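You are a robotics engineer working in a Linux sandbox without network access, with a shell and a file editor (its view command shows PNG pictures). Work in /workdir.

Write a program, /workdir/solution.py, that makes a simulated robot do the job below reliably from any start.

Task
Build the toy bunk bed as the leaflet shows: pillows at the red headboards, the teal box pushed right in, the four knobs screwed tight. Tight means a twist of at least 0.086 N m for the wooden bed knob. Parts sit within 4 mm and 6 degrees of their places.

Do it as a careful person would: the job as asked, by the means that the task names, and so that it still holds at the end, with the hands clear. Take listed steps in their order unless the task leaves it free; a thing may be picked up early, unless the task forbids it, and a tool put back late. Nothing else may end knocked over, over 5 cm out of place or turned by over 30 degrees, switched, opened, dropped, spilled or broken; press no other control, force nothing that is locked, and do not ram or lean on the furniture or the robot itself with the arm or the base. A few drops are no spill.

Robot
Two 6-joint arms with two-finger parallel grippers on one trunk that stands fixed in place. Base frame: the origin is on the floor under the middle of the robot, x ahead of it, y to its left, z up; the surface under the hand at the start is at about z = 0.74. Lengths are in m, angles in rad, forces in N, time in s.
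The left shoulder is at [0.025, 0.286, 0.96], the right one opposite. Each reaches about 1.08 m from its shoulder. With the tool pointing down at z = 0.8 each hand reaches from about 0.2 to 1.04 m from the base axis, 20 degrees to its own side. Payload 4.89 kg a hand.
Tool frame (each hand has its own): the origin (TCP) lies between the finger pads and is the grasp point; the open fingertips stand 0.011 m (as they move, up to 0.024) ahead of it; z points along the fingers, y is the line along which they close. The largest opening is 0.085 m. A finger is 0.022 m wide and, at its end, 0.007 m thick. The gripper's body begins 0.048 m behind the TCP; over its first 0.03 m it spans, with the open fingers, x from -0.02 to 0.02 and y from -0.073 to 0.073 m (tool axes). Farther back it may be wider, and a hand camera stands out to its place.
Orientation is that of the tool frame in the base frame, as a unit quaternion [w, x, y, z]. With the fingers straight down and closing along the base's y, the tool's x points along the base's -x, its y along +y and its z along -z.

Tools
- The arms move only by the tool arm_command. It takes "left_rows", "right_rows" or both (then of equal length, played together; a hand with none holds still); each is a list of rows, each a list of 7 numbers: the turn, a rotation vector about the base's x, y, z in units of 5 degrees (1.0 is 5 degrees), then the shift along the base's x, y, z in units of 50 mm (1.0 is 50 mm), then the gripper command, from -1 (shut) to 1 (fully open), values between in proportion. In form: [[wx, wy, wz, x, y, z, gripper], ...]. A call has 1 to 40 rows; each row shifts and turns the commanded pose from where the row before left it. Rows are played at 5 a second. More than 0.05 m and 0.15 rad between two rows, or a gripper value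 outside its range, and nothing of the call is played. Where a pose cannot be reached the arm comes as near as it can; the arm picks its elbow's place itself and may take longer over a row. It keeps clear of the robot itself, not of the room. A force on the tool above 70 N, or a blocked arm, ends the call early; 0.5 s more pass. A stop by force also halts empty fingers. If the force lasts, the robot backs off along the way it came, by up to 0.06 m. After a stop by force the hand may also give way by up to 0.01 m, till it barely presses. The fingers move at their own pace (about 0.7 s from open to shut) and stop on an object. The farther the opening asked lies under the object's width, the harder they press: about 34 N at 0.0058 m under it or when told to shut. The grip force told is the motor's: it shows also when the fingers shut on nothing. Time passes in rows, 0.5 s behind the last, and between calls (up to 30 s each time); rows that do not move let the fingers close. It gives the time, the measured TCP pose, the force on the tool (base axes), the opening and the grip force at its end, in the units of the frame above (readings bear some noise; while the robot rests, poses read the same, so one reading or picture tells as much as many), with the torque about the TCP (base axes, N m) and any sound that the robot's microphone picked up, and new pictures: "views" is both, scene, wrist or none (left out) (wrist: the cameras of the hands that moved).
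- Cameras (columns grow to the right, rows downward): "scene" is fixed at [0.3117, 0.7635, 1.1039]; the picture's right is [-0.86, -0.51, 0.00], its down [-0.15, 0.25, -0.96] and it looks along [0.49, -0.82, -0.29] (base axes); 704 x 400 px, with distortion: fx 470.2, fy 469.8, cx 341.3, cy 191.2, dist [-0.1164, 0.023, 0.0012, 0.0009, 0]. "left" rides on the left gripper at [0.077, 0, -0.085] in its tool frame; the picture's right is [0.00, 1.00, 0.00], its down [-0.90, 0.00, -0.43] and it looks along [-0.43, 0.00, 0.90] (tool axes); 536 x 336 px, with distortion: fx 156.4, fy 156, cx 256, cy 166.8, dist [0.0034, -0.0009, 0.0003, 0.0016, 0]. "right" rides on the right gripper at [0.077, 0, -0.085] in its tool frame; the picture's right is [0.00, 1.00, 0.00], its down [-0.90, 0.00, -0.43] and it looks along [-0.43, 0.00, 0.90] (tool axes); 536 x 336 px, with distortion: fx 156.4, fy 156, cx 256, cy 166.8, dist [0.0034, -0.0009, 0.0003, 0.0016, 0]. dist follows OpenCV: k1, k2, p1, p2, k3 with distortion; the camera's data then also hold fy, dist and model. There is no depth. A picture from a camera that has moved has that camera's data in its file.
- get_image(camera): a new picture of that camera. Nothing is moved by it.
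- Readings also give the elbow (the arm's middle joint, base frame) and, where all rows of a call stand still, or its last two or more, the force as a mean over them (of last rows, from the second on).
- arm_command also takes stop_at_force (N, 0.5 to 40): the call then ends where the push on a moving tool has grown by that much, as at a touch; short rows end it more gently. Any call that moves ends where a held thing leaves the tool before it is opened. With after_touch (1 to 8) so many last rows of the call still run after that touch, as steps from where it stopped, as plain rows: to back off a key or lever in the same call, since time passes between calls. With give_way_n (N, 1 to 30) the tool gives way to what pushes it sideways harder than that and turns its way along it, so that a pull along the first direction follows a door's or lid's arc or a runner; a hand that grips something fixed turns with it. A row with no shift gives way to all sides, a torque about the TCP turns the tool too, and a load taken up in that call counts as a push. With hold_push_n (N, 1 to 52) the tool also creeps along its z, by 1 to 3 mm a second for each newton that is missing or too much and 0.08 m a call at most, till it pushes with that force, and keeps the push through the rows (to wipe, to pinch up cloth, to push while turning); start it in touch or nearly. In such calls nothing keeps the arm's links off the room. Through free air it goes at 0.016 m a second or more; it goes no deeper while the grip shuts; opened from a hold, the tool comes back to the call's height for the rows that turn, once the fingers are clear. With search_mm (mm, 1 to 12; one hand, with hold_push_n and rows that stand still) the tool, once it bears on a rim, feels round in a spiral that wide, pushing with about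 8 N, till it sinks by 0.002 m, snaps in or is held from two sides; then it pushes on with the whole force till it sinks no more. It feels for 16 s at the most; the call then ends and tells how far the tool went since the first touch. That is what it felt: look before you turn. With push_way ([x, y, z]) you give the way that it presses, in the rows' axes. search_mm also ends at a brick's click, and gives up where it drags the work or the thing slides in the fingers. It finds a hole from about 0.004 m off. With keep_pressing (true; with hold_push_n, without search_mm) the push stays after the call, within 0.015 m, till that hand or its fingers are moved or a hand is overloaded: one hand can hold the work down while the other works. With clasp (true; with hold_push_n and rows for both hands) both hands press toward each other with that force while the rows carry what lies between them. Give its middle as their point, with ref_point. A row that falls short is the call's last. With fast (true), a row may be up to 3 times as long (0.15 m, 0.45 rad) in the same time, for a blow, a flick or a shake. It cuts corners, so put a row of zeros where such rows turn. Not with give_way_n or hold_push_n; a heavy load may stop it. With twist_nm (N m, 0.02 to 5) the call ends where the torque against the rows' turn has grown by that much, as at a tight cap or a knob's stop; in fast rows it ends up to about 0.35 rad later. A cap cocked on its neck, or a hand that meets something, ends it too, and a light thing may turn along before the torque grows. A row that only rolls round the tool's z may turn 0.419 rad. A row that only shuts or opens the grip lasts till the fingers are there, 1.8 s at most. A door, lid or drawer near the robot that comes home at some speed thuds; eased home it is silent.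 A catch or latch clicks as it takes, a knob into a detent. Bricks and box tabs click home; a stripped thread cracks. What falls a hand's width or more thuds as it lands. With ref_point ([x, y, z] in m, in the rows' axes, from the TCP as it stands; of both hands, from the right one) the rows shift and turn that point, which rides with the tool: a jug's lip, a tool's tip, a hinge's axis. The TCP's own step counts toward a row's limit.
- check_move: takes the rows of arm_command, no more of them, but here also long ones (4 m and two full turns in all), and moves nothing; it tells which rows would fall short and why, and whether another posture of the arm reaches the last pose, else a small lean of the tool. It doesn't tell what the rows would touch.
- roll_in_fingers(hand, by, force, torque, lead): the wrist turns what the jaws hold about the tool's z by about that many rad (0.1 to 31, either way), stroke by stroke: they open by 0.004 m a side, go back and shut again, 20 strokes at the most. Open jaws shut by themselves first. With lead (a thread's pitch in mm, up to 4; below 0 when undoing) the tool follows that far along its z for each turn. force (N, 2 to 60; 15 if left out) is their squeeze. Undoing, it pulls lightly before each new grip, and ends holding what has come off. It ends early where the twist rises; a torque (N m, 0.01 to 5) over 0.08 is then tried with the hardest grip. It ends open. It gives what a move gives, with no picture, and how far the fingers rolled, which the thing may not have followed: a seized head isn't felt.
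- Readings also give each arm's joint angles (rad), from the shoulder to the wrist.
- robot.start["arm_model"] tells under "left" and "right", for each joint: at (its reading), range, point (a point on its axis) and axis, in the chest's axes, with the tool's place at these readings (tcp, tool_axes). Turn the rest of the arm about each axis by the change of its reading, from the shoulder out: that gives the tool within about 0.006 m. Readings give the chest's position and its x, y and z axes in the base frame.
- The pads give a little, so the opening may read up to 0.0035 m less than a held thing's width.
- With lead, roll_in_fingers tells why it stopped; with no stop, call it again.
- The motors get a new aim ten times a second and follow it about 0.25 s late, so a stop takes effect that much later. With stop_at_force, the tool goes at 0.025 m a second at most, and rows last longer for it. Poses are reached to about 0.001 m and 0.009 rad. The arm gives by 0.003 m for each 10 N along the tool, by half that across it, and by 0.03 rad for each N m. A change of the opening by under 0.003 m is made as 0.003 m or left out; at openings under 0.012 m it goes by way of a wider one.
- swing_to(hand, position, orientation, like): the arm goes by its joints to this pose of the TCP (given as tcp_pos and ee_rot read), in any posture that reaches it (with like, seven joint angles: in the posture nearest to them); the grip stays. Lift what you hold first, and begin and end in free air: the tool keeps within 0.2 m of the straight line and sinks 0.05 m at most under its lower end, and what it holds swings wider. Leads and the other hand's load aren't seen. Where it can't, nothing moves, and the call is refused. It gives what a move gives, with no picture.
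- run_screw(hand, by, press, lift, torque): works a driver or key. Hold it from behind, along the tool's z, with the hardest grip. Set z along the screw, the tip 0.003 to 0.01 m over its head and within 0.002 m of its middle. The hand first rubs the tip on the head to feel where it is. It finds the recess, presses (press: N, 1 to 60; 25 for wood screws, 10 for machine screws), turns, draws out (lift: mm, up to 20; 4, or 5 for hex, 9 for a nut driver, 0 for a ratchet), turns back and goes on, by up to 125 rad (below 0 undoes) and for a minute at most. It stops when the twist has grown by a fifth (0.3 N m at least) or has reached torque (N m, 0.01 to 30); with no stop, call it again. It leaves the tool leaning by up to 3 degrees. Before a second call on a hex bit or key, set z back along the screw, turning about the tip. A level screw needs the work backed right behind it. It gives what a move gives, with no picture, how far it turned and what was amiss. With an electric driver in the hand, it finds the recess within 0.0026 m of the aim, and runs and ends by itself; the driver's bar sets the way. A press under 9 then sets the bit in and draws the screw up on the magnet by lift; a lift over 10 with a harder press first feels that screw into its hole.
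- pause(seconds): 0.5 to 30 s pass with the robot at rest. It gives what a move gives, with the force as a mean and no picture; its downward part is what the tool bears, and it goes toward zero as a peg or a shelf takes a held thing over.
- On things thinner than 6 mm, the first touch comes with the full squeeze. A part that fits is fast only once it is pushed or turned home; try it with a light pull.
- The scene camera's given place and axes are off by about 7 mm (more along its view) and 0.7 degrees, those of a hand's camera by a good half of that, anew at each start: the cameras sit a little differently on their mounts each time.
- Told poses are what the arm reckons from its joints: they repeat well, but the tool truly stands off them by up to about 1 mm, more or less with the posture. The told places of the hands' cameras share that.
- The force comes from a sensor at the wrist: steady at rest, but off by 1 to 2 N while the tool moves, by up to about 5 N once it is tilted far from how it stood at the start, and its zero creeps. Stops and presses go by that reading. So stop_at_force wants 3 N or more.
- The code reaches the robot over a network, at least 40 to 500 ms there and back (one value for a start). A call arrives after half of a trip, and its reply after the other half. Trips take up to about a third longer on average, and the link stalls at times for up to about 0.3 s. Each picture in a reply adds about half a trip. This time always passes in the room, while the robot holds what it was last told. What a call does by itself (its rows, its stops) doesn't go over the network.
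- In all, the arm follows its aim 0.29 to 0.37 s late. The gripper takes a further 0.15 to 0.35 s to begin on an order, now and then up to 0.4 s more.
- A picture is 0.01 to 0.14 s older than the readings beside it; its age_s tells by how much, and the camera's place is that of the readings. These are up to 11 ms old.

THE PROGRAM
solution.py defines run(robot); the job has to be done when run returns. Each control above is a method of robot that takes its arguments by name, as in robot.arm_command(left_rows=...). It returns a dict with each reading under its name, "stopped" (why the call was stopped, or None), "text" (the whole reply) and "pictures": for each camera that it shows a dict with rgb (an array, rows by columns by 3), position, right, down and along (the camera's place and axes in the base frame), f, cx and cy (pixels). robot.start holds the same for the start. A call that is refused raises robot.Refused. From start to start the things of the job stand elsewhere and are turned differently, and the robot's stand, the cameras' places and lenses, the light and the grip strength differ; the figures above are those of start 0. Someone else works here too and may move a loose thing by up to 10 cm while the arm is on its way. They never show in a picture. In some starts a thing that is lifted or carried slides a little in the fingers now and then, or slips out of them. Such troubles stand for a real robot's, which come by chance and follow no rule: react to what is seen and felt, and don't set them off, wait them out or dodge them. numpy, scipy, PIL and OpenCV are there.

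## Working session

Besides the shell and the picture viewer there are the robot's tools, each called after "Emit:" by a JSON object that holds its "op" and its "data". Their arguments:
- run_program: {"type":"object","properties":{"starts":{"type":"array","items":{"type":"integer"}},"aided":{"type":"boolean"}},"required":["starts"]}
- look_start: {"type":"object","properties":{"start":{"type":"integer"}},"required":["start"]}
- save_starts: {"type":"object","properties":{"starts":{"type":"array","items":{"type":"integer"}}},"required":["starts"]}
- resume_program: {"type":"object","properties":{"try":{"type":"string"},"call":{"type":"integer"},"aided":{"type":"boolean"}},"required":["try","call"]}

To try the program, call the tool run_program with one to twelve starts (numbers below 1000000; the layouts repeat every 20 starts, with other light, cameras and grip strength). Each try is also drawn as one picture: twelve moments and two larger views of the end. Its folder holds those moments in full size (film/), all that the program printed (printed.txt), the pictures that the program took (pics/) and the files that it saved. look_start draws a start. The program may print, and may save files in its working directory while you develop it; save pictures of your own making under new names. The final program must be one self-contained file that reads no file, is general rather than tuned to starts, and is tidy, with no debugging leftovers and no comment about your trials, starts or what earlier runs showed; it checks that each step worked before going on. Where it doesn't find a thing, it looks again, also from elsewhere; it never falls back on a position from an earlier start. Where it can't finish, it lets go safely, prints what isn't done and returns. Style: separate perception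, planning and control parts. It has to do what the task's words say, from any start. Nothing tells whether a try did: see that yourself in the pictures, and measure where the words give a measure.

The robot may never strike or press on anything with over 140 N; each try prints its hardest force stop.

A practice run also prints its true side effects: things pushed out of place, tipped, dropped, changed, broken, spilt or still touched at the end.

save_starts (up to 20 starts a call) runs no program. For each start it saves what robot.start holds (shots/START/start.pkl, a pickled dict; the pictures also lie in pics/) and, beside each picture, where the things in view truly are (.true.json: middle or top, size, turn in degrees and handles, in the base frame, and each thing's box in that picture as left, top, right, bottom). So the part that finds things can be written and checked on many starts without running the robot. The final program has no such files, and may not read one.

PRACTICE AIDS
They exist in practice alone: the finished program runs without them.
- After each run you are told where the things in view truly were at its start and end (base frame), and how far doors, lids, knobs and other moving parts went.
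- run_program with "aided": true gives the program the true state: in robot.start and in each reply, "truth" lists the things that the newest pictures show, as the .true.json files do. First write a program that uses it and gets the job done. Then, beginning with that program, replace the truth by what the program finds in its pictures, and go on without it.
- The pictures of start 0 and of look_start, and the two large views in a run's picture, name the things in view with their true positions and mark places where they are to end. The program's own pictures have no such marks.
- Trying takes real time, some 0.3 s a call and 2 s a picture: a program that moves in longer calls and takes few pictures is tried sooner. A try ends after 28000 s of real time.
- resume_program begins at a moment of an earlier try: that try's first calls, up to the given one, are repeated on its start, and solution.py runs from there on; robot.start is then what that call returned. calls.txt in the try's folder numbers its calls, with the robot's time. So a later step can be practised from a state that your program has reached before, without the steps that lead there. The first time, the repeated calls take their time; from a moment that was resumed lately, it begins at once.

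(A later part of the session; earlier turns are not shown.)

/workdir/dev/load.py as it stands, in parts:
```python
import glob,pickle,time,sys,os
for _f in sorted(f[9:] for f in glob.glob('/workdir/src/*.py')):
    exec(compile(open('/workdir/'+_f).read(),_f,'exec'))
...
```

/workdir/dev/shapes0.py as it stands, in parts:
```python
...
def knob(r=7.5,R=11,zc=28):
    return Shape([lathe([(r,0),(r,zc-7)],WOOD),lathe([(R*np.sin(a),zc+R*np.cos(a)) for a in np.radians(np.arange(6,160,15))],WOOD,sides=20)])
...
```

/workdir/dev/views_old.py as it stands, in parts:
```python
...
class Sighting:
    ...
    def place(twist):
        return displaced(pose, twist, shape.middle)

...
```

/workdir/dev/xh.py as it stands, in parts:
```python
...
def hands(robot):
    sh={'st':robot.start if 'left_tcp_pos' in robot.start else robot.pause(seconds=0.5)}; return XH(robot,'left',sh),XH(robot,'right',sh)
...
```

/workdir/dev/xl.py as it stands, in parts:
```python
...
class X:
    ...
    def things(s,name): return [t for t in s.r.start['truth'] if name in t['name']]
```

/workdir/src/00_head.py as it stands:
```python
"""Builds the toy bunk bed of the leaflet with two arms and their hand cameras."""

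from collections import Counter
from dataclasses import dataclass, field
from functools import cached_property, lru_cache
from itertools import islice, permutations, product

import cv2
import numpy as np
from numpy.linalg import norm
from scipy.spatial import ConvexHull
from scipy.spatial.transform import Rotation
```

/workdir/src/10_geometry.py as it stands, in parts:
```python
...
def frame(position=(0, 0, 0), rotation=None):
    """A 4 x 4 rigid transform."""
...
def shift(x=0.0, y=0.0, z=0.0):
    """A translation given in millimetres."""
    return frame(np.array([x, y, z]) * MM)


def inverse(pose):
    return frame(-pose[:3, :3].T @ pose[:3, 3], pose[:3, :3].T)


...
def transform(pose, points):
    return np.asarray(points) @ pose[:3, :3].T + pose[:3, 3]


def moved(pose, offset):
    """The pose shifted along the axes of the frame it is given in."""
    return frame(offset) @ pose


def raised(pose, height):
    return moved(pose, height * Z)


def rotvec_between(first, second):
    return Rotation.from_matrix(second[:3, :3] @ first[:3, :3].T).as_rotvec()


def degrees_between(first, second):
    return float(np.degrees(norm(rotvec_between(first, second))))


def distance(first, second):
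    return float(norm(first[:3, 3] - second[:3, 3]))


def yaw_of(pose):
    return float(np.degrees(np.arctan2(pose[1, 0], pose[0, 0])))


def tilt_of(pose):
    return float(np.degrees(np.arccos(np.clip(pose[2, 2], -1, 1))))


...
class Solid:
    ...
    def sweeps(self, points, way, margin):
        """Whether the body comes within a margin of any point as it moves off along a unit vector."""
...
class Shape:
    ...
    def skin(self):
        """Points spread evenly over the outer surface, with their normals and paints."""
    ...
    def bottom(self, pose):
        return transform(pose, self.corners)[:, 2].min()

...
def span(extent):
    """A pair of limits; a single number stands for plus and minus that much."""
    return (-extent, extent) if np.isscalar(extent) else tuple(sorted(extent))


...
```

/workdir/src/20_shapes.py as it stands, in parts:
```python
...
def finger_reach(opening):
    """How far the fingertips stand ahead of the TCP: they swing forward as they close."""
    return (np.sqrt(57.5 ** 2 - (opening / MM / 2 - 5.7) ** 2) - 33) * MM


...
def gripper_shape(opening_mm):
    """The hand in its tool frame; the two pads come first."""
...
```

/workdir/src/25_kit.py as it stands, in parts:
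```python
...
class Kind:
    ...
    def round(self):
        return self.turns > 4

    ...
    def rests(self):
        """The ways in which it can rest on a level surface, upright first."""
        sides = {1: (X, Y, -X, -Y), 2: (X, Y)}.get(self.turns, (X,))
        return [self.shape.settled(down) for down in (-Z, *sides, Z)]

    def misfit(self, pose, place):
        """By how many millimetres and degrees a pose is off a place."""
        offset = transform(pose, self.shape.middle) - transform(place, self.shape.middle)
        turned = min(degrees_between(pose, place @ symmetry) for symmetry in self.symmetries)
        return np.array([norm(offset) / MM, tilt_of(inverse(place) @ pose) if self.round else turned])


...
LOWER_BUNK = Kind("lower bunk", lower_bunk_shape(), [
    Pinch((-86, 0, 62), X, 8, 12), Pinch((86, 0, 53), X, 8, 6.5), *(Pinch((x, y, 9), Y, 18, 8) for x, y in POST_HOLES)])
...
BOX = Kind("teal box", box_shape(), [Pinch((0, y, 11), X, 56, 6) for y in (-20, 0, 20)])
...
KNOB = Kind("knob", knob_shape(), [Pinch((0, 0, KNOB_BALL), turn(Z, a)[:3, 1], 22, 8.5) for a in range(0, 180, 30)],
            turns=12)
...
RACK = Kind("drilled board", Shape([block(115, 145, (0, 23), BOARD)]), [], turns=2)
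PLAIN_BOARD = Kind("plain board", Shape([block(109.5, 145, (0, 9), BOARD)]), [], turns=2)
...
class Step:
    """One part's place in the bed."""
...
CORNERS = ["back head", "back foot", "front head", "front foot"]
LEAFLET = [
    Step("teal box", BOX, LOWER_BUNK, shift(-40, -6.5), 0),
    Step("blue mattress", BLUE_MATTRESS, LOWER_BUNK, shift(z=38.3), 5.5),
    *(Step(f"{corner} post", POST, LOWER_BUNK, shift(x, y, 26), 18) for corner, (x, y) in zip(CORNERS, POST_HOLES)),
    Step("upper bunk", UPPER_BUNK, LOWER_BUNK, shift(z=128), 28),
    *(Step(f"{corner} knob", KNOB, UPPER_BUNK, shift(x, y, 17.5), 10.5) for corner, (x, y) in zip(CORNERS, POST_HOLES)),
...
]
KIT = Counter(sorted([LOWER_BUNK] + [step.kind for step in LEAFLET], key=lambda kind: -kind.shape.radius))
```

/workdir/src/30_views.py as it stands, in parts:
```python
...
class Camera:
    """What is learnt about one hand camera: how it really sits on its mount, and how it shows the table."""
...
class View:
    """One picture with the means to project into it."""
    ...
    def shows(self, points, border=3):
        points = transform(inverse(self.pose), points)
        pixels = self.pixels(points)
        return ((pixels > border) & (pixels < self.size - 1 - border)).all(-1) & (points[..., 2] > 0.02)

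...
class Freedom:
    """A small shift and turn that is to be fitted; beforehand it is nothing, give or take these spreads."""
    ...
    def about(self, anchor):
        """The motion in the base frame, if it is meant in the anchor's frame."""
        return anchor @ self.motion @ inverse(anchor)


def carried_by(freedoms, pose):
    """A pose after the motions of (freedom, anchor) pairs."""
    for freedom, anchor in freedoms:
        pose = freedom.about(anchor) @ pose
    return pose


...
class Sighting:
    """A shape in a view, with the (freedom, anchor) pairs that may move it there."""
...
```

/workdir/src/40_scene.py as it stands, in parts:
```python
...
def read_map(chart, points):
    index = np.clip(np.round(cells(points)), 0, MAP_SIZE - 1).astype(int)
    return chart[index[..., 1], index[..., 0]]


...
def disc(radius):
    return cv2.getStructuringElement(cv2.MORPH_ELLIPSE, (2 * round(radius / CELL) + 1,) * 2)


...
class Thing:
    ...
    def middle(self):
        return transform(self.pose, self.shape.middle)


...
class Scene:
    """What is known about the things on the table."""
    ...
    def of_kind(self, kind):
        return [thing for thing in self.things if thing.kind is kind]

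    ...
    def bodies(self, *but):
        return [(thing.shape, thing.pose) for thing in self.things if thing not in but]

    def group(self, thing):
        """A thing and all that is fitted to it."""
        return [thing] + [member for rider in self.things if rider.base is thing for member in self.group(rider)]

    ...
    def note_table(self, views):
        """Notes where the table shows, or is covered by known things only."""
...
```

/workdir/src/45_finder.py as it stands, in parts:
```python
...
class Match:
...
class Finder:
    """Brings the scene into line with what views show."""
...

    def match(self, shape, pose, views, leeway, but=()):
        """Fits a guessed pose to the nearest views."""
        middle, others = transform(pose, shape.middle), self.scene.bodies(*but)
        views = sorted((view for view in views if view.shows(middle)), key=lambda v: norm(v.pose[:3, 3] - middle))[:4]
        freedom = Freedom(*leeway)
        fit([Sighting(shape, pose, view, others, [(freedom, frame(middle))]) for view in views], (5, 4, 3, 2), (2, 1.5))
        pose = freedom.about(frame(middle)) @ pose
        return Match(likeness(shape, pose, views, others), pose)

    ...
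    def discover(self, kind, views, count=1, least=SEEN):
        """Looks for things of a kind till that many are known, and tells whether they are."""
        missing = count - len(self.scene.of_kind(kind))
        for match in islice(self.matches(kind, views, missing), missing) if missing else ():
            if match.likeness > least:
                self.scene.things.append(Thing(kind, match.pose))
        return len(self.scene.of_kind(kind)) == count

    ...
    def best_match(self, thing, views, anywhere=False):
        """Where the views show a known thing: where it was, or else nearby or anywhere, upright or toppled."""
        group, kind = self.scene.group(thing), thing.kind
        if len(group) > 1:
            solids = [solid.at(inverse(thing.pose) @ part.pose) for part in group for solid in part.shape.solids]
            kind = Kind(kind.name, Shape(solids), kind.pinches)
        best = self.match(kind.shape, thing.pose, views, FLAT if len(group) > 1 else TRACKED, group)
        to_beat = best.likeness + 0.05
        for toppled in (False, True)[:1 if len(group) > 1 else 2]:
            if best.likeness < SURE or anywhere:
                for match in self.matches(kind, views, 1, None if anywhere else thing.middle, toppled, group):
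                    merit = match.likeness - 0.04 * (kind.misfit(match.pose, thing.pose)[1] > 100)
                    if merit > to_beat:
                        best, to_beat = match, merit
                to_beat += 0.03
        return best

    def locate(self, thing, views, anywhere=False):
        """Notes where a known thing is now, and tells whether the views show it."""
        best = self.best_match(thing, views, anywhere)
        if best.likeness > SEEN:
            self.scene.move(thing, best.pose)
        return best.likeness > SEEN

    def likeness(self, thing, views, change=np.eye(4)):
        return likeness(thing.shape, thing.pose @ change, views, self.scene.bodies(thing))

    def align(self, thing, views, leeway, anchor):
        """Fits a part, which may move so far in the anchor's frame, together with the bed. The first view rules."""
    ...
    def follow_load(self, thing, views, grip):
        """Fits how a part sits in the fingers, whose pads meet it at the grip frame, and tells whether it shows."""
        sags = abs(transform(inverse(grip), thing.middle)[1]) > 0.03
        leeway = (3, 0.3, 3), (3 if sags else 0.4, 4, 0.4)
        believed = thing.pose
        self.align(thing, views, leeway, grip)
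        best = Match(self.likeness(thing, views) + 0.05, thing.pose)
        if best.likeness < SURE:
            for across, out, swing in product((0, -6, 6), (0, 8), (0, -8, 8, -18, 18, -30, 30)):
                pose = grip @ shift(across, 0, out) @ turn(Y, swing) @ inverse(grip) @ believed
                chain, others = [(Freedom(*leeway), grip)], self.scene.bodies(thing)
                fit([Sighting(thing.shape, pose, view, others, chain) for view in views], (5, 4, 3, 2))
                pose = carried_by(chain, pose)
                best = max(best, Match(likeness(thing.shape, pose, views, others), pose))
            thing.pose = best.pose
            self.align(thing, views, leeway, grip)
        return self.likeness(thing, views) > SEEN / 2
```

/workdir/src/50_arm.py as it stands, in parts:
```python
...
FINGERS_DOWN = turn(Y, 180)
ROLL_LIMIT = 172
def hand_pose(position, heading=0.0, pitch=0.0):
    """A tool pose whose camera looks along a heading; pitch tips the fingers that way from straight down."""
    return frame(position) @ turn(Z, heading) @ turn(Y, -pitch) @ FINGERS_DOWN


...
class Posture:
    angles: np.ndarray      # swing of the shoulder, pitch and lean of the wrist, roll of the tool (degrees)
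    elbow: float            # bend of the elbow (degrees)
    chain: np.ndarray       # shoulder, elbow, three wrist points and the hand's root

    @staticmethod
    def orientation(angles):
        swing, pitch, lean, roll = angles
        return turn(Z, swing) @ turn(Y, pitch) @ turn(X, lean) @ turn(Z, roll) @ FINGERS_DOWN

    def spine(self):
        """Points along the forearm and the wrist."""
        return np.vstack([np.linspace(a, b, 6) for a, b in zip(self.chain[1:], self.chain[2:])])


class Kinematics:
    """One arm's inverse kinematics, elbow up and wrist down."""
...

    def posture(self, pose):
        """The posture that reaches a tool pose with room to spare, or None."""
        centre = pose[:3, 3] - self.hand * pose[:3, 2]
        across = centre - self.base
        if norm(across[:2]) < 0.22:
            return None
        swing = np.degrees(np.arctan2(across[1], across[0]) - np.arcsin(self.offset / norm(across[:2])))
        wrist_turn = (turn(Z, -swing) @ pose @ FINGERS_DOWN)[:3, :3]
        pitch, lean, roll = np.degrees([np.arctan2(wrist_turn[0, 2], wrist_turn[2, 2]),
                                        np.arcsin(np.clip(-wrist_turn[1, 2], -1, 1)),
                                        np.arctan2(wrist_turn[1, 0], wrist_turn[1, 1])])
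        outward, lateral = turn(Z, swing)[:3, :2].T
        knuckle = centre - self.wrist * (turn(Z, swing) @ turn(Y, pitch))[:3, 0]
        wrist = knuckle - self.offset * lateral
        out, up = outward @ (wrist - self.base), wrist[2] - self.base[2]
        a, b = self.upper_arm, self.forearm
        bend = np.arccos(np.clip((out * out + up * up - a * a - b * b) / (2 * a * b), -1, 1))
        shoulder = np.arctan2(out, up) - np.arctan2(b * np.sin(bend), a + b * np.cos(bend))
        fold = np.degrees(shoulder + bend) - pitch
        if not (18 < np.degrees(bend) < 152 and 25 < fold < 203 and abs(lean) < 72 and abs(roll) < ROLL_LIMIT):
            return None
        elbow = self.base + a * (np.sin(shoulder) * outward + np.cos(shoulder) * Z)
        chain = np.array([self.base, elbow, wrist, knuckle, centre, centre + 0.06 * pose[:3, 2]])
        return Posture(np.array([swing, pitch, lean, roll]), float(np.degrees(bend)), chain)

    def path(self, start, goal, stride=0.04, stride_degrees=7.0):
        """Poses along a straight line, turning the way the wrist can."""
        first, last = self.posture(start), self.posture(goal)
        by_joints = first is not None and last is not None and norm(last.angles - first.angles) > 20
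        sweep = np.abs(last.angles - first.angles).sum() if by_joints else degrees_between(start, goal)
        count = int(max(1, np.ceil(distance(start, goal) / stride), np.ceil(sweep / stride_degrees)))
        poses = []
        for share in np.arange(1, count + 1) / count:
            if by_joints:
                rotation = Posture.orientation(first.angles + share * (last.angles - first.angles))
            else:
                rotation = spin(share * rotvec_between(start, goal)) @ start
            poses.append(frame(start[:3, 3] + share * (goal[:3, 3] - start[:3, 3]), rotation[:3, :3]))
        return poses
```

```bash
cd /workdir && cat > src/60_planner.py <<'EOF'
# ======================================================================================
# Planning: grasps, routes, viewpoints and places
# ======================================================================================

HOVER = 0.07                # how high above a grasp the hand stops to look
SURVEY_HEIGHT = 1.02
STEEPEST = 62               # the tool's largest tilt from straight down (degrees)
BOX_LANE = (-85.5, -40.5)   # how far out of its place the box is set down, and let go (mm)

# Ever tighter ways to fit a hand in: extra opening (mm), room around its body (mm), and what that costs.
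SQUEEZES = [(14, 10, 0.0), (10, 5, 0.6), (6, 1.5, 1.8)]


@dataclass
class Grasp:
    tool: np.ndarray        # the tool's pose in the part's frame
    reach: float            # how far ahead of the TCP the pads meet the part
    width: float            # mm
    cost: float


@dataclass
class Transfer:
    hand: object
    grasp: Grasp
    goal: np.ndarray        # the part's pose at the end
    opening: float = 0.0    # mm, on the way to the part


def steepness(tool):
    return 180 - tilt_of(tool)


def letting_go(width):
    """The opening (mm) that frees a part of that width."""
    return max(width + 8, 15)


def grasps(kind, pose):
    """The ways to take a thing that lies at a pose, with the pads off what it lies on."""
    for rank, pinch in enumerate(kind.pinches):
        point, tip = np.array(pinch.point) * MM, finger_reach(pinch.width * MM)
        reach = tip - pinch.bite * MM
        pad_ends = np.array(list(product(span(11 * MM), span((pinch.width / 2 + 7.5) * MM), [tip])))
        lowest = max(kind.shape.bottom(pose) + 1.8 * MM, transform(pose, point)[2] - (pinch.bite + 1) * MM
                     - abs(pose[2, :3] @ pinch.axis) * pad_ends[:, 1].max())
        ahead = X if pinch.axis[2] else -Z
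        for closing, swing in product((pinch.axis, -pinch.axis), range(0, 360, 15)):
            axes = np.column_stack([np.cross(closing, ahead), closing, ahead])
            tool = pose @ frame(point, axes) @ turn(Y, swing) @ frame(-reach * Z)
            if steepness(tool) < STEEPEST:
                tool = inverse(pose) @ raised(tool, max(0, lowest - transform(tool, pad_ends)[:, 2].min()))
                across, _, along = transform(inverse(tool), point)
                if abs(across) < 10 * MM and along < tip + 1.5 * MM:
                    yield Grasp(tool, reach, pinch.width, 0 if kind.round else 0.5 * (rank // (kind.turns // 4 + 1)))


class Planner:
    def __init__(self, scene, hands):
        self.scene, self.hands = scene, hands

    def unknown_heights(self):
        """What isn't table may rise steeply from its edge."""
        return TABLE_HEIGHT + np.minimum(2.5 * self.scene.unknown, 0.24)

    def skyline(self, margin, *but):
        return cv2.dilate(np.maximum(self.scene.heights(*but), self.unknown_heights()), disc(margin))

    def cloud(self, *but):
        """Points on all other things."""
        return np.vstack([transform(pose, np.vstack([shape.skin[0], shape.corners]))
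                          for shape, pose in self.scene.bodies(*but)])

    def fits(self, tool, opening, cloud, room):
        """Whether the hand can come straight down to a pose, with so many millimetres of room around its body."""
        gripper = gripper_shape(round(opening))
        corners = transform(tool, gripper.points)
        if (corners[:, 2] < read_map(self.unknown_heights(), corners) + 0.5 * MM).any():
            return False
        near = (cloud > corners.min(0) - 0.012).all(1) & (cloud[:, :2] < corners[:, :2].max(0) + 0.012).all(1)
        points = transform(inverse(tool), cloud[near])
        return not any(solid.sweeps(points, tool[2, :3], (0.5 if index < 4 else room) * MM)
                       for index, solid in enumerate(gripper.solids))

    @staticmethod
    def strain(hand, tool, skyline):
        """How awkward a tool pose is for an arm; infinite if it is out of reach."""
        posture = hand.kinematics.posture(tool)
        if posture is None:
            return np.inf
        spine = posture.spine()
        if (spine[:, 2] < read_map(skyline, spine) + 0.055).any():
            return np.inf
        _, pitch, lean, roll = posture.angles
        across = max(0, -hand.sign * posture.chain[4, 1] + 0.05)
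        return ((steepness(tool) / 30) ** 2 + abs(lean) / 90 + max(0, pitch) / 90 + (roll / 200) ** 2
                + max(0, 45 - posture.elbow) / 30 + 5 * across)

    def transfer(self, thing, goals, start=None, steepest=STEEPEST, slide=np.eye(4)):
        """The best way to bring a thing to one of the goal poses, and on by a slide, in one grasp; or None."""
        start = thing.pose if start is None else start
        skyline, options = self.skyline(0.05, thing), []
        for grasp in grasps(thing.kind, start):
            wanted = [goal for goal in goals if steepness(goal @ grasp.tool) < steepest]
            for hand in self.hands if wanted else ():
                cost = grasp.cost + self.strain(hand, start @ grasp.tool, skyline)
                if cost < np.inf:
                    options += [(cost + self.strain(hand, goal @ grasp.tool, skyline), Transfer(hand, grasp, goal))
                                for goal in wanted]
        others, own = self.cloud(thing), transform(start, thing.shape.skin[0])
        best, least = None, np.inf
        for cost, plan in sorted(options, key=lambda option: option[0]):
            take, leave = start @ plan.grasp.tool, plan.goal @ plan.grasp.tool
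            ends = [(tool, letting_go(plan.grasp.width)) for tool in (leave, plan.goal @ slide @ plan.grasp.tool)]
            for slack, room, extra in SQUEEZES:
                plan.opening = min(plan.grasp.width + slack, 85)
                if (cost + extra < least and self.fits(take, plan.opening, own, 1)
                        and all(self.fits(tool, opening, others, room) for tool, opening in [(take, plan.opening)] + ends)):
                    route = self.route(plan.hand, raised(take, HOVER), raised(leave, HOVER), thing, inverse(plan.grasp.tool))
                    if all(plan.hand.kinematics.posture(tool) for tool in route):
                        best, least = plan, cost + extra
                    break
        return best

    def stopover(self, thing, goals, **wishes):
        """A transfer to a free spot that leaves a thing lying better for being brought to the goals; or None."""
        spot, steps = self.free_spot(thing), []
        for rest, yaw in product(thing.kind.rests[1:-1] if thing.kind.peg else thing.kind.rests[:-1], range(0, 360, 45)):
            plan = self.transfer(thing, [spot @ turn(Z, yaw) @ rest])
            if plan and self.transfer(thing, goals, start=plan.goal, **wishes):
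                return plan
            if plan and tilt_of(plan.goal) < tilt_of(thing.pose) - 20:
                steps.append(plan)
        lying = frame(-thing.middle * (1, 1, 0) - thing.shape.bottom(thing.pose) * Z) @ thing.pose
        return steps[0] if steps else self.transfer(thing, [spot @ turn(Z, yaw) @ lying for yaw in (-90, -45, 45, 90)])

    def route(self, hand, start, goal, load=None, hold=None):
        """Tool poses that lead up, across over everything, and down to the goal."""
        skyline, points = self.skyline(0.028, load), gripper_shape(85).points
        if load:
            points = np.vstack([points, transform(hold, np.vstack([load.shape.skin[0][:150], load.shape.corners]))])
        across = [start] + hand.kinematics.path(start, goal)
        spots = np.array([transform(tool, points) for tool in across])
        heights = np.array([tool[2, 3] for tool in across])
        needed = heights + np.maximum((read_map(skyline, spots) + 0.025 - spots[..., 2]).max(1), 0)
        order = np.arange(len(needed))
        needed = (needed - 0.027 * np.abs(order[:, None] - order)).max(1)
        needed = np.minimum(np.maximum.accumulate(needed), np.maximum.accumulate(needed[::-1])[::-1])
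        across = [raised(tool, lift) for tool, lift in zip(across, needed - heights)]
        return hand.kinematics.path(start, across[0]) + across + across[-1:] + hand.kinematics.path(across[-1], goal)

    def lookout(self, hand, point, busy=()):
        """A pose from which a hand watches a point from its own side, clear of the other's (hand, pose) pairs."""
        skyline = self.skyline(0.02)
        taken = [other.kinematics.limb(tool) for other, tool in busy]
        for reach, lift, bearing in product((0.27, 0.33, 0.42), (0.22, 0.28), (25, 10, -5, 45, -25)):
            tool = (frame((*point[:2], TABLE_HEIGHT + lift)) @ turn(Z, hand.sign * bearing) @ frame(hand.sign * reach * Y)
                    @ turn(X, -18 * hand.sign) @ FINGERS_DOWN)
            corners = transform(tool, gripper_shape(15).points)
            if (hand.kinematics.posture(tool) and tool[0, 3] > 0.28 and read_map(self.scene.unknown, tool[:3, 3]) < 0.05
                    and (corners[:, 2] > read_map(skyline, corners) + 0.01).all()
                    and all(norm(hand.kinematics.limb(tool)[:, None] - limb, axis=2).min() > 0.17 for limb in taken)):
                return tool
        return hand.home

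    def survey(self, point):
        """Sets of poses from which both hands look at the surroundings of a point from all sides."""
        x, y = np.clip(point[:2], (0.45, -0.06), (0.76, 0.16))
        for ahead, aside, heading, pitch in ((-0.1, 0.2, 0, 15), (0, 0.2, -90, 0), (0.06, 0.2, 0, -15), (0, 0.18, 90, -8)):
            poses = {}
            for hand in self.hands:
                tool = hand_pose((x + ahead, y + hand.sign * aside, SURVEY_HEIGHT), hand.sign * heading, pitch)
                nearer = (moved(tool, -back * X) for back in np.arange(0, 0.3, 0.02))
                poses[hand] = next((pose for pose in nearer if hand.kinematics.posture(pose)), hand.home)
            yield poses

    def clearance(self, *but):
        """A map of the distance to the nearest thing or edge of the table."""
        free = (self.scene.heights(*but) < TABLE_HEIGHT + MM) & (self.scene.unknown == 0)
        return CELL * cv2.distanceTransform(free.astype(np.uint8), cv2.DIST_L2, 5)

    def building_site(self):
        """A pose for the lower bunk that both hands reach, its front to the robot, with room for sliding the box in."""
        clearance = self.clearance(*self.scene.group(self.scene.the(LOWER_BUNK)))
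        needed = np.array([(x, y, 0) for x in range(-95, 96, 19) for y in (-60, 0, 43)]
                          + [(x, y, 0) for x in (-75, -5) for y in (-85, -110)]) * MM

        def merit(site):
            room = read_map(clearance, transform(site, needed)).min()
            return min(room, 0.06) - 0.1 * norm(site[:2, 3] - (0.52, 0.03))

        return max((frame((x, y, TABLE_HEIGHT)) @ turn(Z, -90)
                    for x in np.arange(0.41, 0.7, 0.01) for y in np.arange(-0.15, 0.2, 0.01)), key=merit)

    def free_spot(self, thing):
        """An open place on the table, in easy reach and not far from a thing."""
        spots = np.array(list(product(np.arange(0.38, 0.8, 0.01), np.arange(-0.3, 0.35, 0.01), [TABLE_HEIGHT])))
        merit = (np.minimum(read_map(self.clearance(thing), spots), thing.shape.radius + 0.05)
                 - 0.3 * (read_map(self.skyline(0.14, thing), spots) - TABLE_HEIGHT)
                 - 0.05 * norm(spots - thing.middle, axis=1))
        return frame(spots[merit.argmax()])
EOF
cat > src/70_arms.py <<'EOF'
# ======================================================================================
# Control: the arms
# ======================================================================================

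MOST_ROWS = 40
EMPTY = 3.0                 # shut fingers with a smaller opening (mm) hold nothing


class Trouble(Exception):
    """Something didn't go as meant; the step may be tried again after a look around."""


class Hand:
    def __init__(self, start, side):
        self.side, self.sign = side, 1 if side == "left" else -1
        self.kinematics, self.camera = Kinematics(start, side), Camera()
        self.asked_opening = 85.0
        self.load = self.grasp = None
        self.hold = np.eye(4)           # the load's pose in the tool frame
        self.read(start)
        self.home = self.pose

    def read(self, reply):
        w, *xyz = reply[f"{self.side}_ee_rot"]
        self.pose = frame(reply[f"{self.side}_tcp_pos"], Rotation.from_quat([*xyz, w]).as_matrix())
        self.twist = reply[f"{self.side}_wrist_torque"][2]
        self.opening = reply[f"{self.side}_opening"] / MM
        if self.load:
            self.load.pose = self.pose @ self.hold

    def tool_for(self, pose):
        """The tool pose that puts the load at a pose."""
        return pose @ inverse(self.hold)

    def rows(self, path):
        return [[*map(float, np.degrees(rotvec_between(a, b)) / 5), *map(float, (b - a)[:3, 3] / 0.05),
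                 float(self.asked_opening / 42.5 - 1)] for a, b in zip([self.pose] + path, path)]

    def unload(self):
        thing, self.load = self.load, None
        thing.carried = False
        return thing


class Arms:
    def __init__(self, robot):
        self.robot = robot
        self.hands = [Hand(robot.start, side) for side in ("left", "right")]

    def other(self, hand):
        return self.hands[hand is self.hands[0]]

    def look(self, *hands):
        blockers = [(gripper_shape(round(np.clip(hand.opening, 0, 85))), hand.pose) for hand in self.hands]
        return [View(self.robot.get_image(camera=hand.side)["pictures"][hand.side], hand.camera, blockers)
                for hand in hands or self.hands]

    def play(self, paths, **options):
        """Moves hands through their lists of poses together; gives the reason if that is cut short."""
        length = max(map(len, paths.values()))
        rows = {f"{hand.side}_rows": hand.rows(path + path[-1:] * (length - len(path))) for hand, path in paths.items()}
        for first in range(0, length, MOST_ROWS):
            try:
                reply = self.robot.arm_command(**{name: part[first:first + MOST_ROWS] for name, part in rows.items()},
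                                               **options)
            except self.robot.Refused as refusal:
                raise Trouble(f"a move was refused: {refusal}") from refusal
            for hand in self.hands:
                hand.read(reply)
                if hand.load and hand.opening < EMPTY:
                    raise Trouble(f"the {hand.load.kind.name} slipped out of the fingers")
            if reply["stopped"]:
                return reply["stopped"]
        return None

    def follow(self, paths):
        """Moves hands through free air and lets them come to rest."""
        stopped = self.play({hand: path + path[-1:] for hand, path in paths.items()})
        if stopped:
            raise Trouble(f"a move was stopped: {stopped}")
        for hand, path in paths.items():
            if distance(hand.pose, path[-1]) > 0.012:
                raise Trouble(f"the {hand.side} hand fell short")

    def move(self, hand, goal):
        self.follow({hand: hand.kinematics.path(hand.pose, goal)})

    def feel(self, hand, goal, force=5, stride=0.005):
        """Moves slowly till the goal or a touch, and tells whether the way was free."""
        return not self.play({hand: hand.kinematics.path(hand.pose, goal, stride, 3) + [goal]}, stop_at_force=force)

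    def grip(self, hand, opening):
        hand.asked_opening = opening
        for _ in range(3):
            before = hand.opening
            if abs(before - opening) > 2:
                self.play({hand: [hand.pose]})
            if opening == 0 and abs(hand.opening - before) < 0.5:
                break
EOF
cat > src/80_builder.py <<'EOF'
# ======================================================================================
# Control: building the bed
# ======================================================================================

TRIES = 6                   # for each step
IN_PLACE = (3.0, 5.0)       # the largest misfit (mm, degrees) that passes
THREAD_LEAD = 1.25 * MM
THREAD_LENGTH = 8.0         # mm
STROKE_END = 155            # the wrist's roll at either end of a stroke (degrees)
SNUG, TIGHT = 0.045, 0.13   # N m: the twist that tells that a knob bears, and the twist it is given


class Builder:
    def __init__(self, robot):
        self.arms, self.scene = Arms(robot), Scene()
        self.finder, self.planner = Finder(self.scene), Planner(self.scene, self.arms.hands)
        self.done = {}          # step: the thing fitted in it

    # ---- the job ----

    def build(self):
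        self.take_stock()
        tries = Counter()
        while self.undone():
            step = self.undone()[0]
            tries[step] += 1
            if tries[step] > TRIES:
                raise Trouble(f"the {step.name} could not be fitted")
            thing = self.choose(step)
            try:
                self.carry_out(step, thing)
                if not self.undone():
                    self.inspect()
            except Trouble as trouble:
                print(f"{step.name}: {trouble}; looking again")
                self.recover(thing)

    def undone(self):
        return [step for step in LEAFLET if step not in self.done]

    def choose(self, step):
        """The loose thing of a step's kind that lies nearest to its place."""
        loose = [thing for thing in self.scene.of_kind(step.kind) if thing not in self.done.values()]
        return min(loose, key=lambda thing: distance(thing.pose, self.scene.seat(step)))

    def carry_out(self, step, thing):
        skills = {LOWER_BUNK: self.set_up_bunk, BOX: self.slide_box_in, KNOB: self.screw_knob_on}
        skills.get(step.kind, self.plug_in)(step, thing)
        self.done[step] = thing
        print(f"{step.name}: done")

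    def inspect(self):
        """Looks the finished bed over; steps whose part has left its place become undone."""
        step = next(step for step in LEAFLET if step.kind is BOX)
        self.push_box_home(step, self.done[step])
        self.review(self.survey(self.scene.the(LOWER_BUNK).middle))

    def recover(self, thing):
        """Empties the hands and finds everything again, above all this thing."""
        with suppress(Trouble):
            self.let_go()
            for point in (thing.middle, *LOOKING_PLACES):
                views = self.survey(point)
                self.review(views, thing)
                if thing in self.done.values() or self.finder.locate(thing, views, anywhere=True):
                    return

    def review(self, views, *but):
        """Follows whatever has moved."""
        for thing in self.scene.things:
            if not thing.base and thing not in but:
                self.finder.locate(thing, views)
        for step, thing in list(self.done.items()):
            if thing.base and self.finder.strayed(thing, views):
                print(f"{step.name}: it has left its place")
                thing.base = None
                del self.done[step]

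    def let_go(self):
        """Sets down what the hands still hold, and lifts them clear."""
        for hand in self.arms.hands:
            if hand.load and hand.opening >= EMPTY:
                with suppress(Trouble):
                    self.put_aside(hand)
            if hand.load:
                thing = hand.unload()
                thing.pose = raised(thing.pose, TABLE_HEIGHT - thing.shape.bottom(thing.pose))
            if hand.asked_opening == 0:
                self.arms.grip(hand, min(letting_go(hand.opening), 85))
            self.rise(hand)

    def rise(self, hand):
        """Lifts a hand above everything, as far as its arm reaches."""
        lift = SURVEY_HEIGHT + 0.1 * np.sin(np.radians(steepness(hand.pose))) ** 2 - hand.pose[2, 3]
        path = hand.kinematics.path(hand.pose, raised(hand.pose, max(lift, 0)), 0.03)
        self.arms.play({hand: [hand.pose, *takewhile(hand.kinematics.posture, path)]})

    # ---- looking ----

    def take_stock(self):
        views = self.arms.look()
        views += self.visit({hand: hand_pose((0.5, 0.035 + hand.sign * 0.185, 1.08), 0, 12) for hand in self.arms.hands})
        self.finder.discover(LOWER_BUNK, views, least=0.05)
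        for point in [thing.middle for thing in self.scene.things] + LOOKING_PLACES:
            closer = self.survey(point)
            missing = self.finder.take_stock(closer)
            views += closer
            if not missing:
                self.scene.note_table(views)
                return
        raise Trouble(f"not found: {', '.join(missing)}")

    def survey(self, point):
        for hand in self.arms.hands:
            self.rise(hand)
        return [view for poses in self.planner.survey(point) for view in self.visit(poses)]

    def visit(self, poses):
        self.arms.play({hand: hand.kinematics.path(hand.pose, pose) + [pose] for hand, pose in poses.items()})
        return self.arms.look()

    def look_at_bed(self, hand):
        """Views from this hand and the other; if the bed has been shifted, it is followed."""
        views, bed = self.arms.look(hand, self.arms.other(hand)), self.scene.the(LOWER_BUNK)
        if not bed.carried and not self.finder.locate(bed, views):
            raise Trouble("the bed isn't where it was")
        return views

    def check_load(self, hand, views):
        """Sees how the load sits in the fingers."""
        if not self.finder.follow_load(hand.load, views, hand.pose @ frame(hand.grasp.reach * Z)):
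            raise Trouble(f"the {hand.load.kind.name} doesn't show in the fingers")
        hand.hold = inverse(hand.pose) @ hand.load.pose

    def confirm(self, step, thing, hand):
        """Checks that a thing which has been let go sits in its place, and notes it as a part of the bed."""
        views = self.look_at_bed(hand)
        self.finder.align(thing, views, (2, 2), frame(thing.middle))
        misfit = step.kind.misfit(thing.pose, self.scene.seat(step))
        if self.finder.likeness(thing, views) < SEEN / 2 or (misfit > IN_PLACE).any():
            raise Trouble(f"it doesn't sit in its place ({misfit[0]:.1f} mm, {misfit[1]:.1f} degrees)")
        thing.base, thing.pose = self.scene.the(step.base), self.place_for(step, thing)

    def place_for(self, step, thing):
        """The step's place, turned the way that is nearest to how the thing is."""
        return min(self.places(step), key=lambda place: degrees_between(place, thing.pose))

    def places(self, step):
        return [self.scene.seat(step) @ symmetry for symmetry in step.kind.symmetries]

    # ---- taking and setting down ----

    def travel(self, hand, goal):
        if distance(hand.pose, goal) > 0.003 or degrees_between(hand.pose, goal) > 1:
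            self.arms.follow({hand: self.planner.route(hand, hand.pose, goal, hand.load, hand.hold)})

    def make_way(self, hand, point, poses):
        """Has the other hand watch a point, out of the way of this hand's poses."""
        watcher = self.arms.other(hand)
        lookout = self.planner.lookout(watcher, point, [(hand, pose) for pose in poses])
        if hand.sign * (hand.pose[1, 3] - lookout[1, 3]) < 0.22:
            self.travel(hand, self.planner.lookout(hand, point, [(watcher, lookout), (watcher, watcher.pose)]))
        self.travel(watcher, lookout)
        self.arms.grip(watcher, 15)

    def fetch(self, thing, goals, **wishes):
        """Takes a thing so that it can be brought to one of the goals, regrasping it on the table if need be."""
        for _ in range(6):
            plan = self.planner.transfer(thing, goals, **wishes)
            stopover = None if plan else self.planner.stopover(thing, goals, **wishes)
            if not plan and not stopover:
                raise Trouble(f"no hand can take the {thing.kind.name} as it lies")
            if self.pick(thing, plan or stopover):
                if plan:
                    return plan
                self.set_down(stopover.hand, stopover.goal)
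        raise Trouble(f"the {thing.kind.name} could not be taken")

    def pick(self, thing, plan):
        """Takes a thing as planned and lifts it; or tells that it has moved, so that a new plan is needed."""
        hand, planned, tool = plan.hand, thing.pose, plan.grasp.tool
        self.make_way(hand, (plan.goal @ tool)[:3, 3], [planned @ tool, plan.goal @ tool])
        self.travel(hand, raised(planned @ tool, HOVER))
        self.arms.grip(hand, plan.opening)
        for _ in range(2):
            if not self.finder.locate(thing, self.arms.look(hand)):
                raise Trouble(f"the {thing.kind.name} isn't where it was")
            if (thing.kind.misfit(thing.pose, planned) > (6, 10)).any():
                self.arms.feel(hand, raised(planned @ tool, HOVER), 10)
                return False
            thing.pose = thing.kind.turned_like(thing.pose, planned)
            if not self.arms.feel(hand, thing.pose @ tool) and distance(hand.pose, thing.pose @ tool) > 3 * MM:
                raise Trouble(f"the fingers met something on their way to the {thing.kind.name}")
        self.arms.grip(hand, 0)
        if abs(hand.opening - plan.grasp.width) > 4:
            raise Trouble(f"the fingers didn't close on the {thing.kind.name}")
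        hand.load, hand.grasp, hand.hold = thing, plan.grasp, inverse(tool)
        thing.carried = True
        if not self.arms.feel(hand, raised(hand.pose, (thing.kind.peg + 15) * MM), 20):
            raise Trouble(f"the {thing.kind.name} didn't come free")
        return True

    def release(self, hand):
        thing = hand.unload()
        self.arms.grip(hand, min(letting_go(hand.opening), 85))
        self.arms.feel(hand, raised(hand.pose, 0.045), 10)
        return thing

    def set_down(self, hand, goal):
        """Sets the load on the table at a pose."""
        self.travel(hand, hand.tool_for(raised(goal, 0.03)))
        self.check_load(hand, self.arms.look(hand, self.arms.other(hand)))
        self.arms.feel(hand, hand.tool_for(raised(goal, 0.008)))
        self.arms.feel(hand, hand.tool_for(raised(goal, -0.002)), 4, 0.002)
        thing = self.release(hand)
        thing.pose = goal
        if not self.finder.locate(thing, self.arms.look()):
            raise Trouble(f"the {thing.kind.name} didn't stay where it was set down")

    def put_aside(self, hand):
        """Lowers the load on to a free spot however it hangs."""
        self.arms.grip(hand, 0)
        self.arms.feel(hand, raised(hand.pose, 0.035), 20)
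        thing, spot = hand.load, self.planner.free_spot(hand.load)
        low = moved(hand.pose, (*(spot[:2, 3] - thing.middle[:2]), TABLE_HEIGHT - thing.shape.bottom(thing.pose)))
        self.make_way(hand, spot[:3, 3], [low])
        self.travel(hand, raised(low, 0.06))
        self.arms.feel(hand, raised(low, -0.03), 4)
        self.release(hand)

    def insert(self, step, plan, short=0.0):
        """Brings the load into its place, or so many millimetres short of it, and keeps hold of it."""
        hand, thing = plan.hand, plan.hand.load

        def above(mm):
            return hand.tool_for(raised(self.place_for(step, thing), mm * MM))

        self.travel(hand, hand.tool_for(raised(plan.goal, (step.depth + 30) * MM)))
        for attempt in range(3):
            for gap in (6, 3):
                self.check_load(hand, self.look_at_bed(hand))
                if norm((above(0) - hand.pose)[:2, 3]) > 0.012:
                    self.make_way(hand, above(0)[:3, 3], [above(0)])
                    self.travel(hand, above(step.depth + 20))
                self.arms.feel(hand, above(step.depth + gap))
            self.press_down(hand, above(short), step.depth - short, searching=attempt > 0)
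            self.check_load(hand, self.look_at_bed(hand))
            if (step.kind.misfit(thing.pose, raised(self.scene.seat(step), short * MM)) < IN_PLACE).all():
                return
            self.arms.feel(hand, raised(hand.pose, above(step.depth + 15)[2, 3] - hand.pose[2, 3]), 20)
        raise Trouble("it doesn't go in")

    def press_down(self, hand, goal, depth, searching):
        """Lowers the tool to a goal, pushing harder where it sticks, and at last feeling around for the hole."""
        def stuck():
            return hand.pose[2, 3] - goal[2, 3] > 2 * MM

        for force in (4, 8, 12):
            if self.arms.feel(hand, raised(goal, -MM), force, 0.003 if depth > 8 else 0.002) or not stuck():
                return
        if searching:
            self.arms.play({hand: [hand.pose] * 5}, hold_push_n=10, search_mm=3, push_way=[0, 0, -1])
            self.arms.play({hand: [raised(hand.pose, 2 * MM)]})

    # ---- the steps ----

    def set_up_bunk(self, step, thing):
        site = self.planner.building_site()
        plan = self.fetch(thing, [site])
        self.set_down(plan.hand, site)
        if (step.kind.misfit(thing.pose, site) > (20, 10)).any():
            raise Trouble("it doesn't stand where the bed is to be built")

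    def plug_in(self, step, thing):
        plan = self.fetch(thing, self.places(step))
        self.insert(step, plan)
        self.release(plan.hand)
        self.confirm(step, thing, plan.hand)

    def slide_box_in(self, step, thing):
        """Sets the box down before its opening, slides it half in, and pushes it home by its knob."""
        out, half_in = BOX_LANE
        if (step.kind.misfit(thing.pose, self.scene.seat(step) @ shift(y=half_in / 2)) > (-half_in * 0.7, 8)).any():
            plan = self.fetch(thing, [self.scene.seat(step) @ shift(y=out)], slide=shift(y=half_in - out))
            hand = plan.hand

            def at(y, z):
                return hand.tool_for(self.scene.seat(step) @ shift(0, y, z))

            self.travel(hand, at(out, 30))
            for height in (12, 6):
                views = self.look_at_bed(hand)
                self.check_load(hand, views)
                if norm((at(out, 0) - hand.pose)[:2, 3]) > 0.012:
                    self.travel(hand, at(out, 25))
                self.arms.feel(hand, at(out, height))
            if self.finder.likeness(thing, views, turn(Z, 180)) > self.finder.likeness(thing, views) + 0.08:
                hand.hold = hand.hold @ turn(Z, 180)
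                raise Trouble("its knob points inward")
            self.arms.feel(hand, at(out, 0.8), 4, 0.002)
            self.arms.feel(hand, moved(hand.pose, (at(half_in, 0) - at(out, 0))[:3, 3]), 6, 0.004)
            self.release(hand)
        self.push_box_home(step, thing)

    def push_box_home(self, step, thing):
        """Pushes the box's knob with shut fingers till the box is seen to be right in."""
        hand = min(self.arms.hands, key=lambda each: distance(each.pose, thing.pose))

        def pusher(out, up=0):
            return self.scene.seat(step) @ hand_pose(np.array([0, -65 - out, 29 + up]) * MM, 90, 25)

        def gap():
            return -(inverse(self.scene.seat(step)) @ thing.pose)[1, 3] / MM

        self.make_way(hand, pusher(0)[:3, 3], [pusher(0)])
        for _ in range(4):
            self.travel(hand, pusher(gap() + 15, 45))
            self.arms.grip(hand, 0)
            if not self.finder.follow_drawer(thing, self.look_at_bed(hand), step):
                thing.base = None
                self.done.pop(step, None)
                raise Trouble("the box doesn't show in its opening")
            if gap() < 1.5:
                thing.base = self.scene.the(step.base)
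                return
            for goal in (pusher(gap() + 12, 30), pusher(gap() + 12), pusher(-2.5), pusher(12)):
                self.arms.feel(hand, goal, 8, 0.004)
            thing.pose = self.scene.seat(step)
        raise Trouble("the box doesn't go right in")

    def screw_knob_on(self, step, thing):
        offset = (inverse(self.scene.seat(step)) @ thing.pose)[:3, 3] / MM
        started = norm(offset[:2]) < 3 and abs(offset[2]) < THREAD_LENGTH + 1.5 and tilt_of(thing.pose) < 10
        if started:
            thing.pose = raised(self.scene.seat(step), offset[2] * MM)
            hand = min(self.arms.hands, key=lambda each: distance(each.pose, thing.pose))
            over = Screwing(self.arms, hand, thing).tool(STROKE_END)
            self.make_way(hand, thing.middle, [over])
            self.travel(hand, raised(over, 0.04))
            self.arms.grip(hand, 34)
            self.arms.feel(hand, over)
            self.arms.grip(hand, 0)
        else:
            plan = self.fetch(thing, self.places(step)[::3], steepest=6)
            hand = plan.hand
            plan.goal = min(self.places(step), key=lambda place: abs(hand.kinematics.roll(hand.tool_for(place)) - 135))
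            self.insert(step, plan, THREAD_LENGTH)
            hand.unload()
        Screwing(self.arms, hand, thing).run()
        self.arms.grip(hand, 32)
        self.arms.feel(hand, raised(hand.pose, 0.045), 10)
        self.look_at_bed(hand)
        thing.pose = self.scene.seat(step)
        self.confirm(step, thing, hand)


class Screwing:
    """Turns a knob that the fingers hold on its dowel, stroke by stroke, till it is tight."""

    def __init__(self, arms, hand, knob):
        self.arms, self.hand, self.knob = arms, hand, knob

    def tool(self, roll):
        """The upright tool pose around the knob with the wrist at a roll."""
        pinch = KNOB.pinches[0]
        tool = hand_pose(transform(self.knob.pose, np.array(pinch.point) * MM)
                         + (finger_reach(pinch.width * MM) - pinch.bite * MM) * Z)
        return tool @ turn(Z, self.hand.kinematics.roll(tool) - roll)

    def room(self):
        """The degrees that are left of a stroke."""
        return self.hand.kinematics.roll(self.hand.pose) + STROKE_END

    def turn(self, degrees, step, **options):
        """Turns clockwise about the knob's axis, sinking with the thread; gives the reason if that is cut short."""
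        before, axis = self.room(), frame(self.knob.pose[:3, 3] if step <= 8 else self.hand.pose[:3, 3])
        angles = np.linspace(0, degrees, int(np.ceil(degrees / step)) + 1)[1:]
        path = [raised(axis @ turn(Z, -angle) @ inverse(axis) @ self.hand.pose, -THREAD_LEAD * angle / 360)
                for angle in angles]
        stopped = self.arms.play({self.hand: path}, **options)
        self.knob.pose = raised(self.knob.pose, -THREAD_LEAD * (before - self.room()) / 360)
        return stopped

    def regrip(self):
        hand = self.hand
        self.arms.grip(hand, 31)
        back = 2 * STROKE_END - self.room()
        self.arms.play({hand: [hand.pose @ turn(Z, -angle) for angle in np.linspace(0, back, int(back / 22) + 2)[1:]]})
        self.arms.play({hand: hand.kinematics.path(hand.pose, self.tool(STROKE_END))})
        self.arms.grip(hand, 0)
        if abs(hand.opening - 2 * KNOB_RADIUS) > 3:
            raise Trouble("the knob isn't on its dowel")

    def run(self):
        self.turn(self.room(), 8, twist_nm=SNUG)
        for _ in range(14):
            if self.room() < 30:
                self.regrip()
            if (self.turn(self.room(), 15, twist_nm=SNUG) or self.hand.twist > SNUG) and self.tighten():
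                return
        raise Trouble("the knob doesn't get tight")

    def tighten(self):
        """Turns on by small steps while the twist rises, and tells whether the knob got tight."""
        twists = [0.0]
        while len(twists) < 30 and (len(twists) < 10 or max(twists[-3:]) > SNUG):
            if self.room() < 0:
                self.regrip()
            self.turn(4, 2)
            twists.append(self.hand.twist)
            if min(twists[-2:]) > TIGHT:
                return True
        return np.median(twists[-7:]) > 0.8 * TIGHT


def run(robot):
    builder = Builder(robot)
    try:
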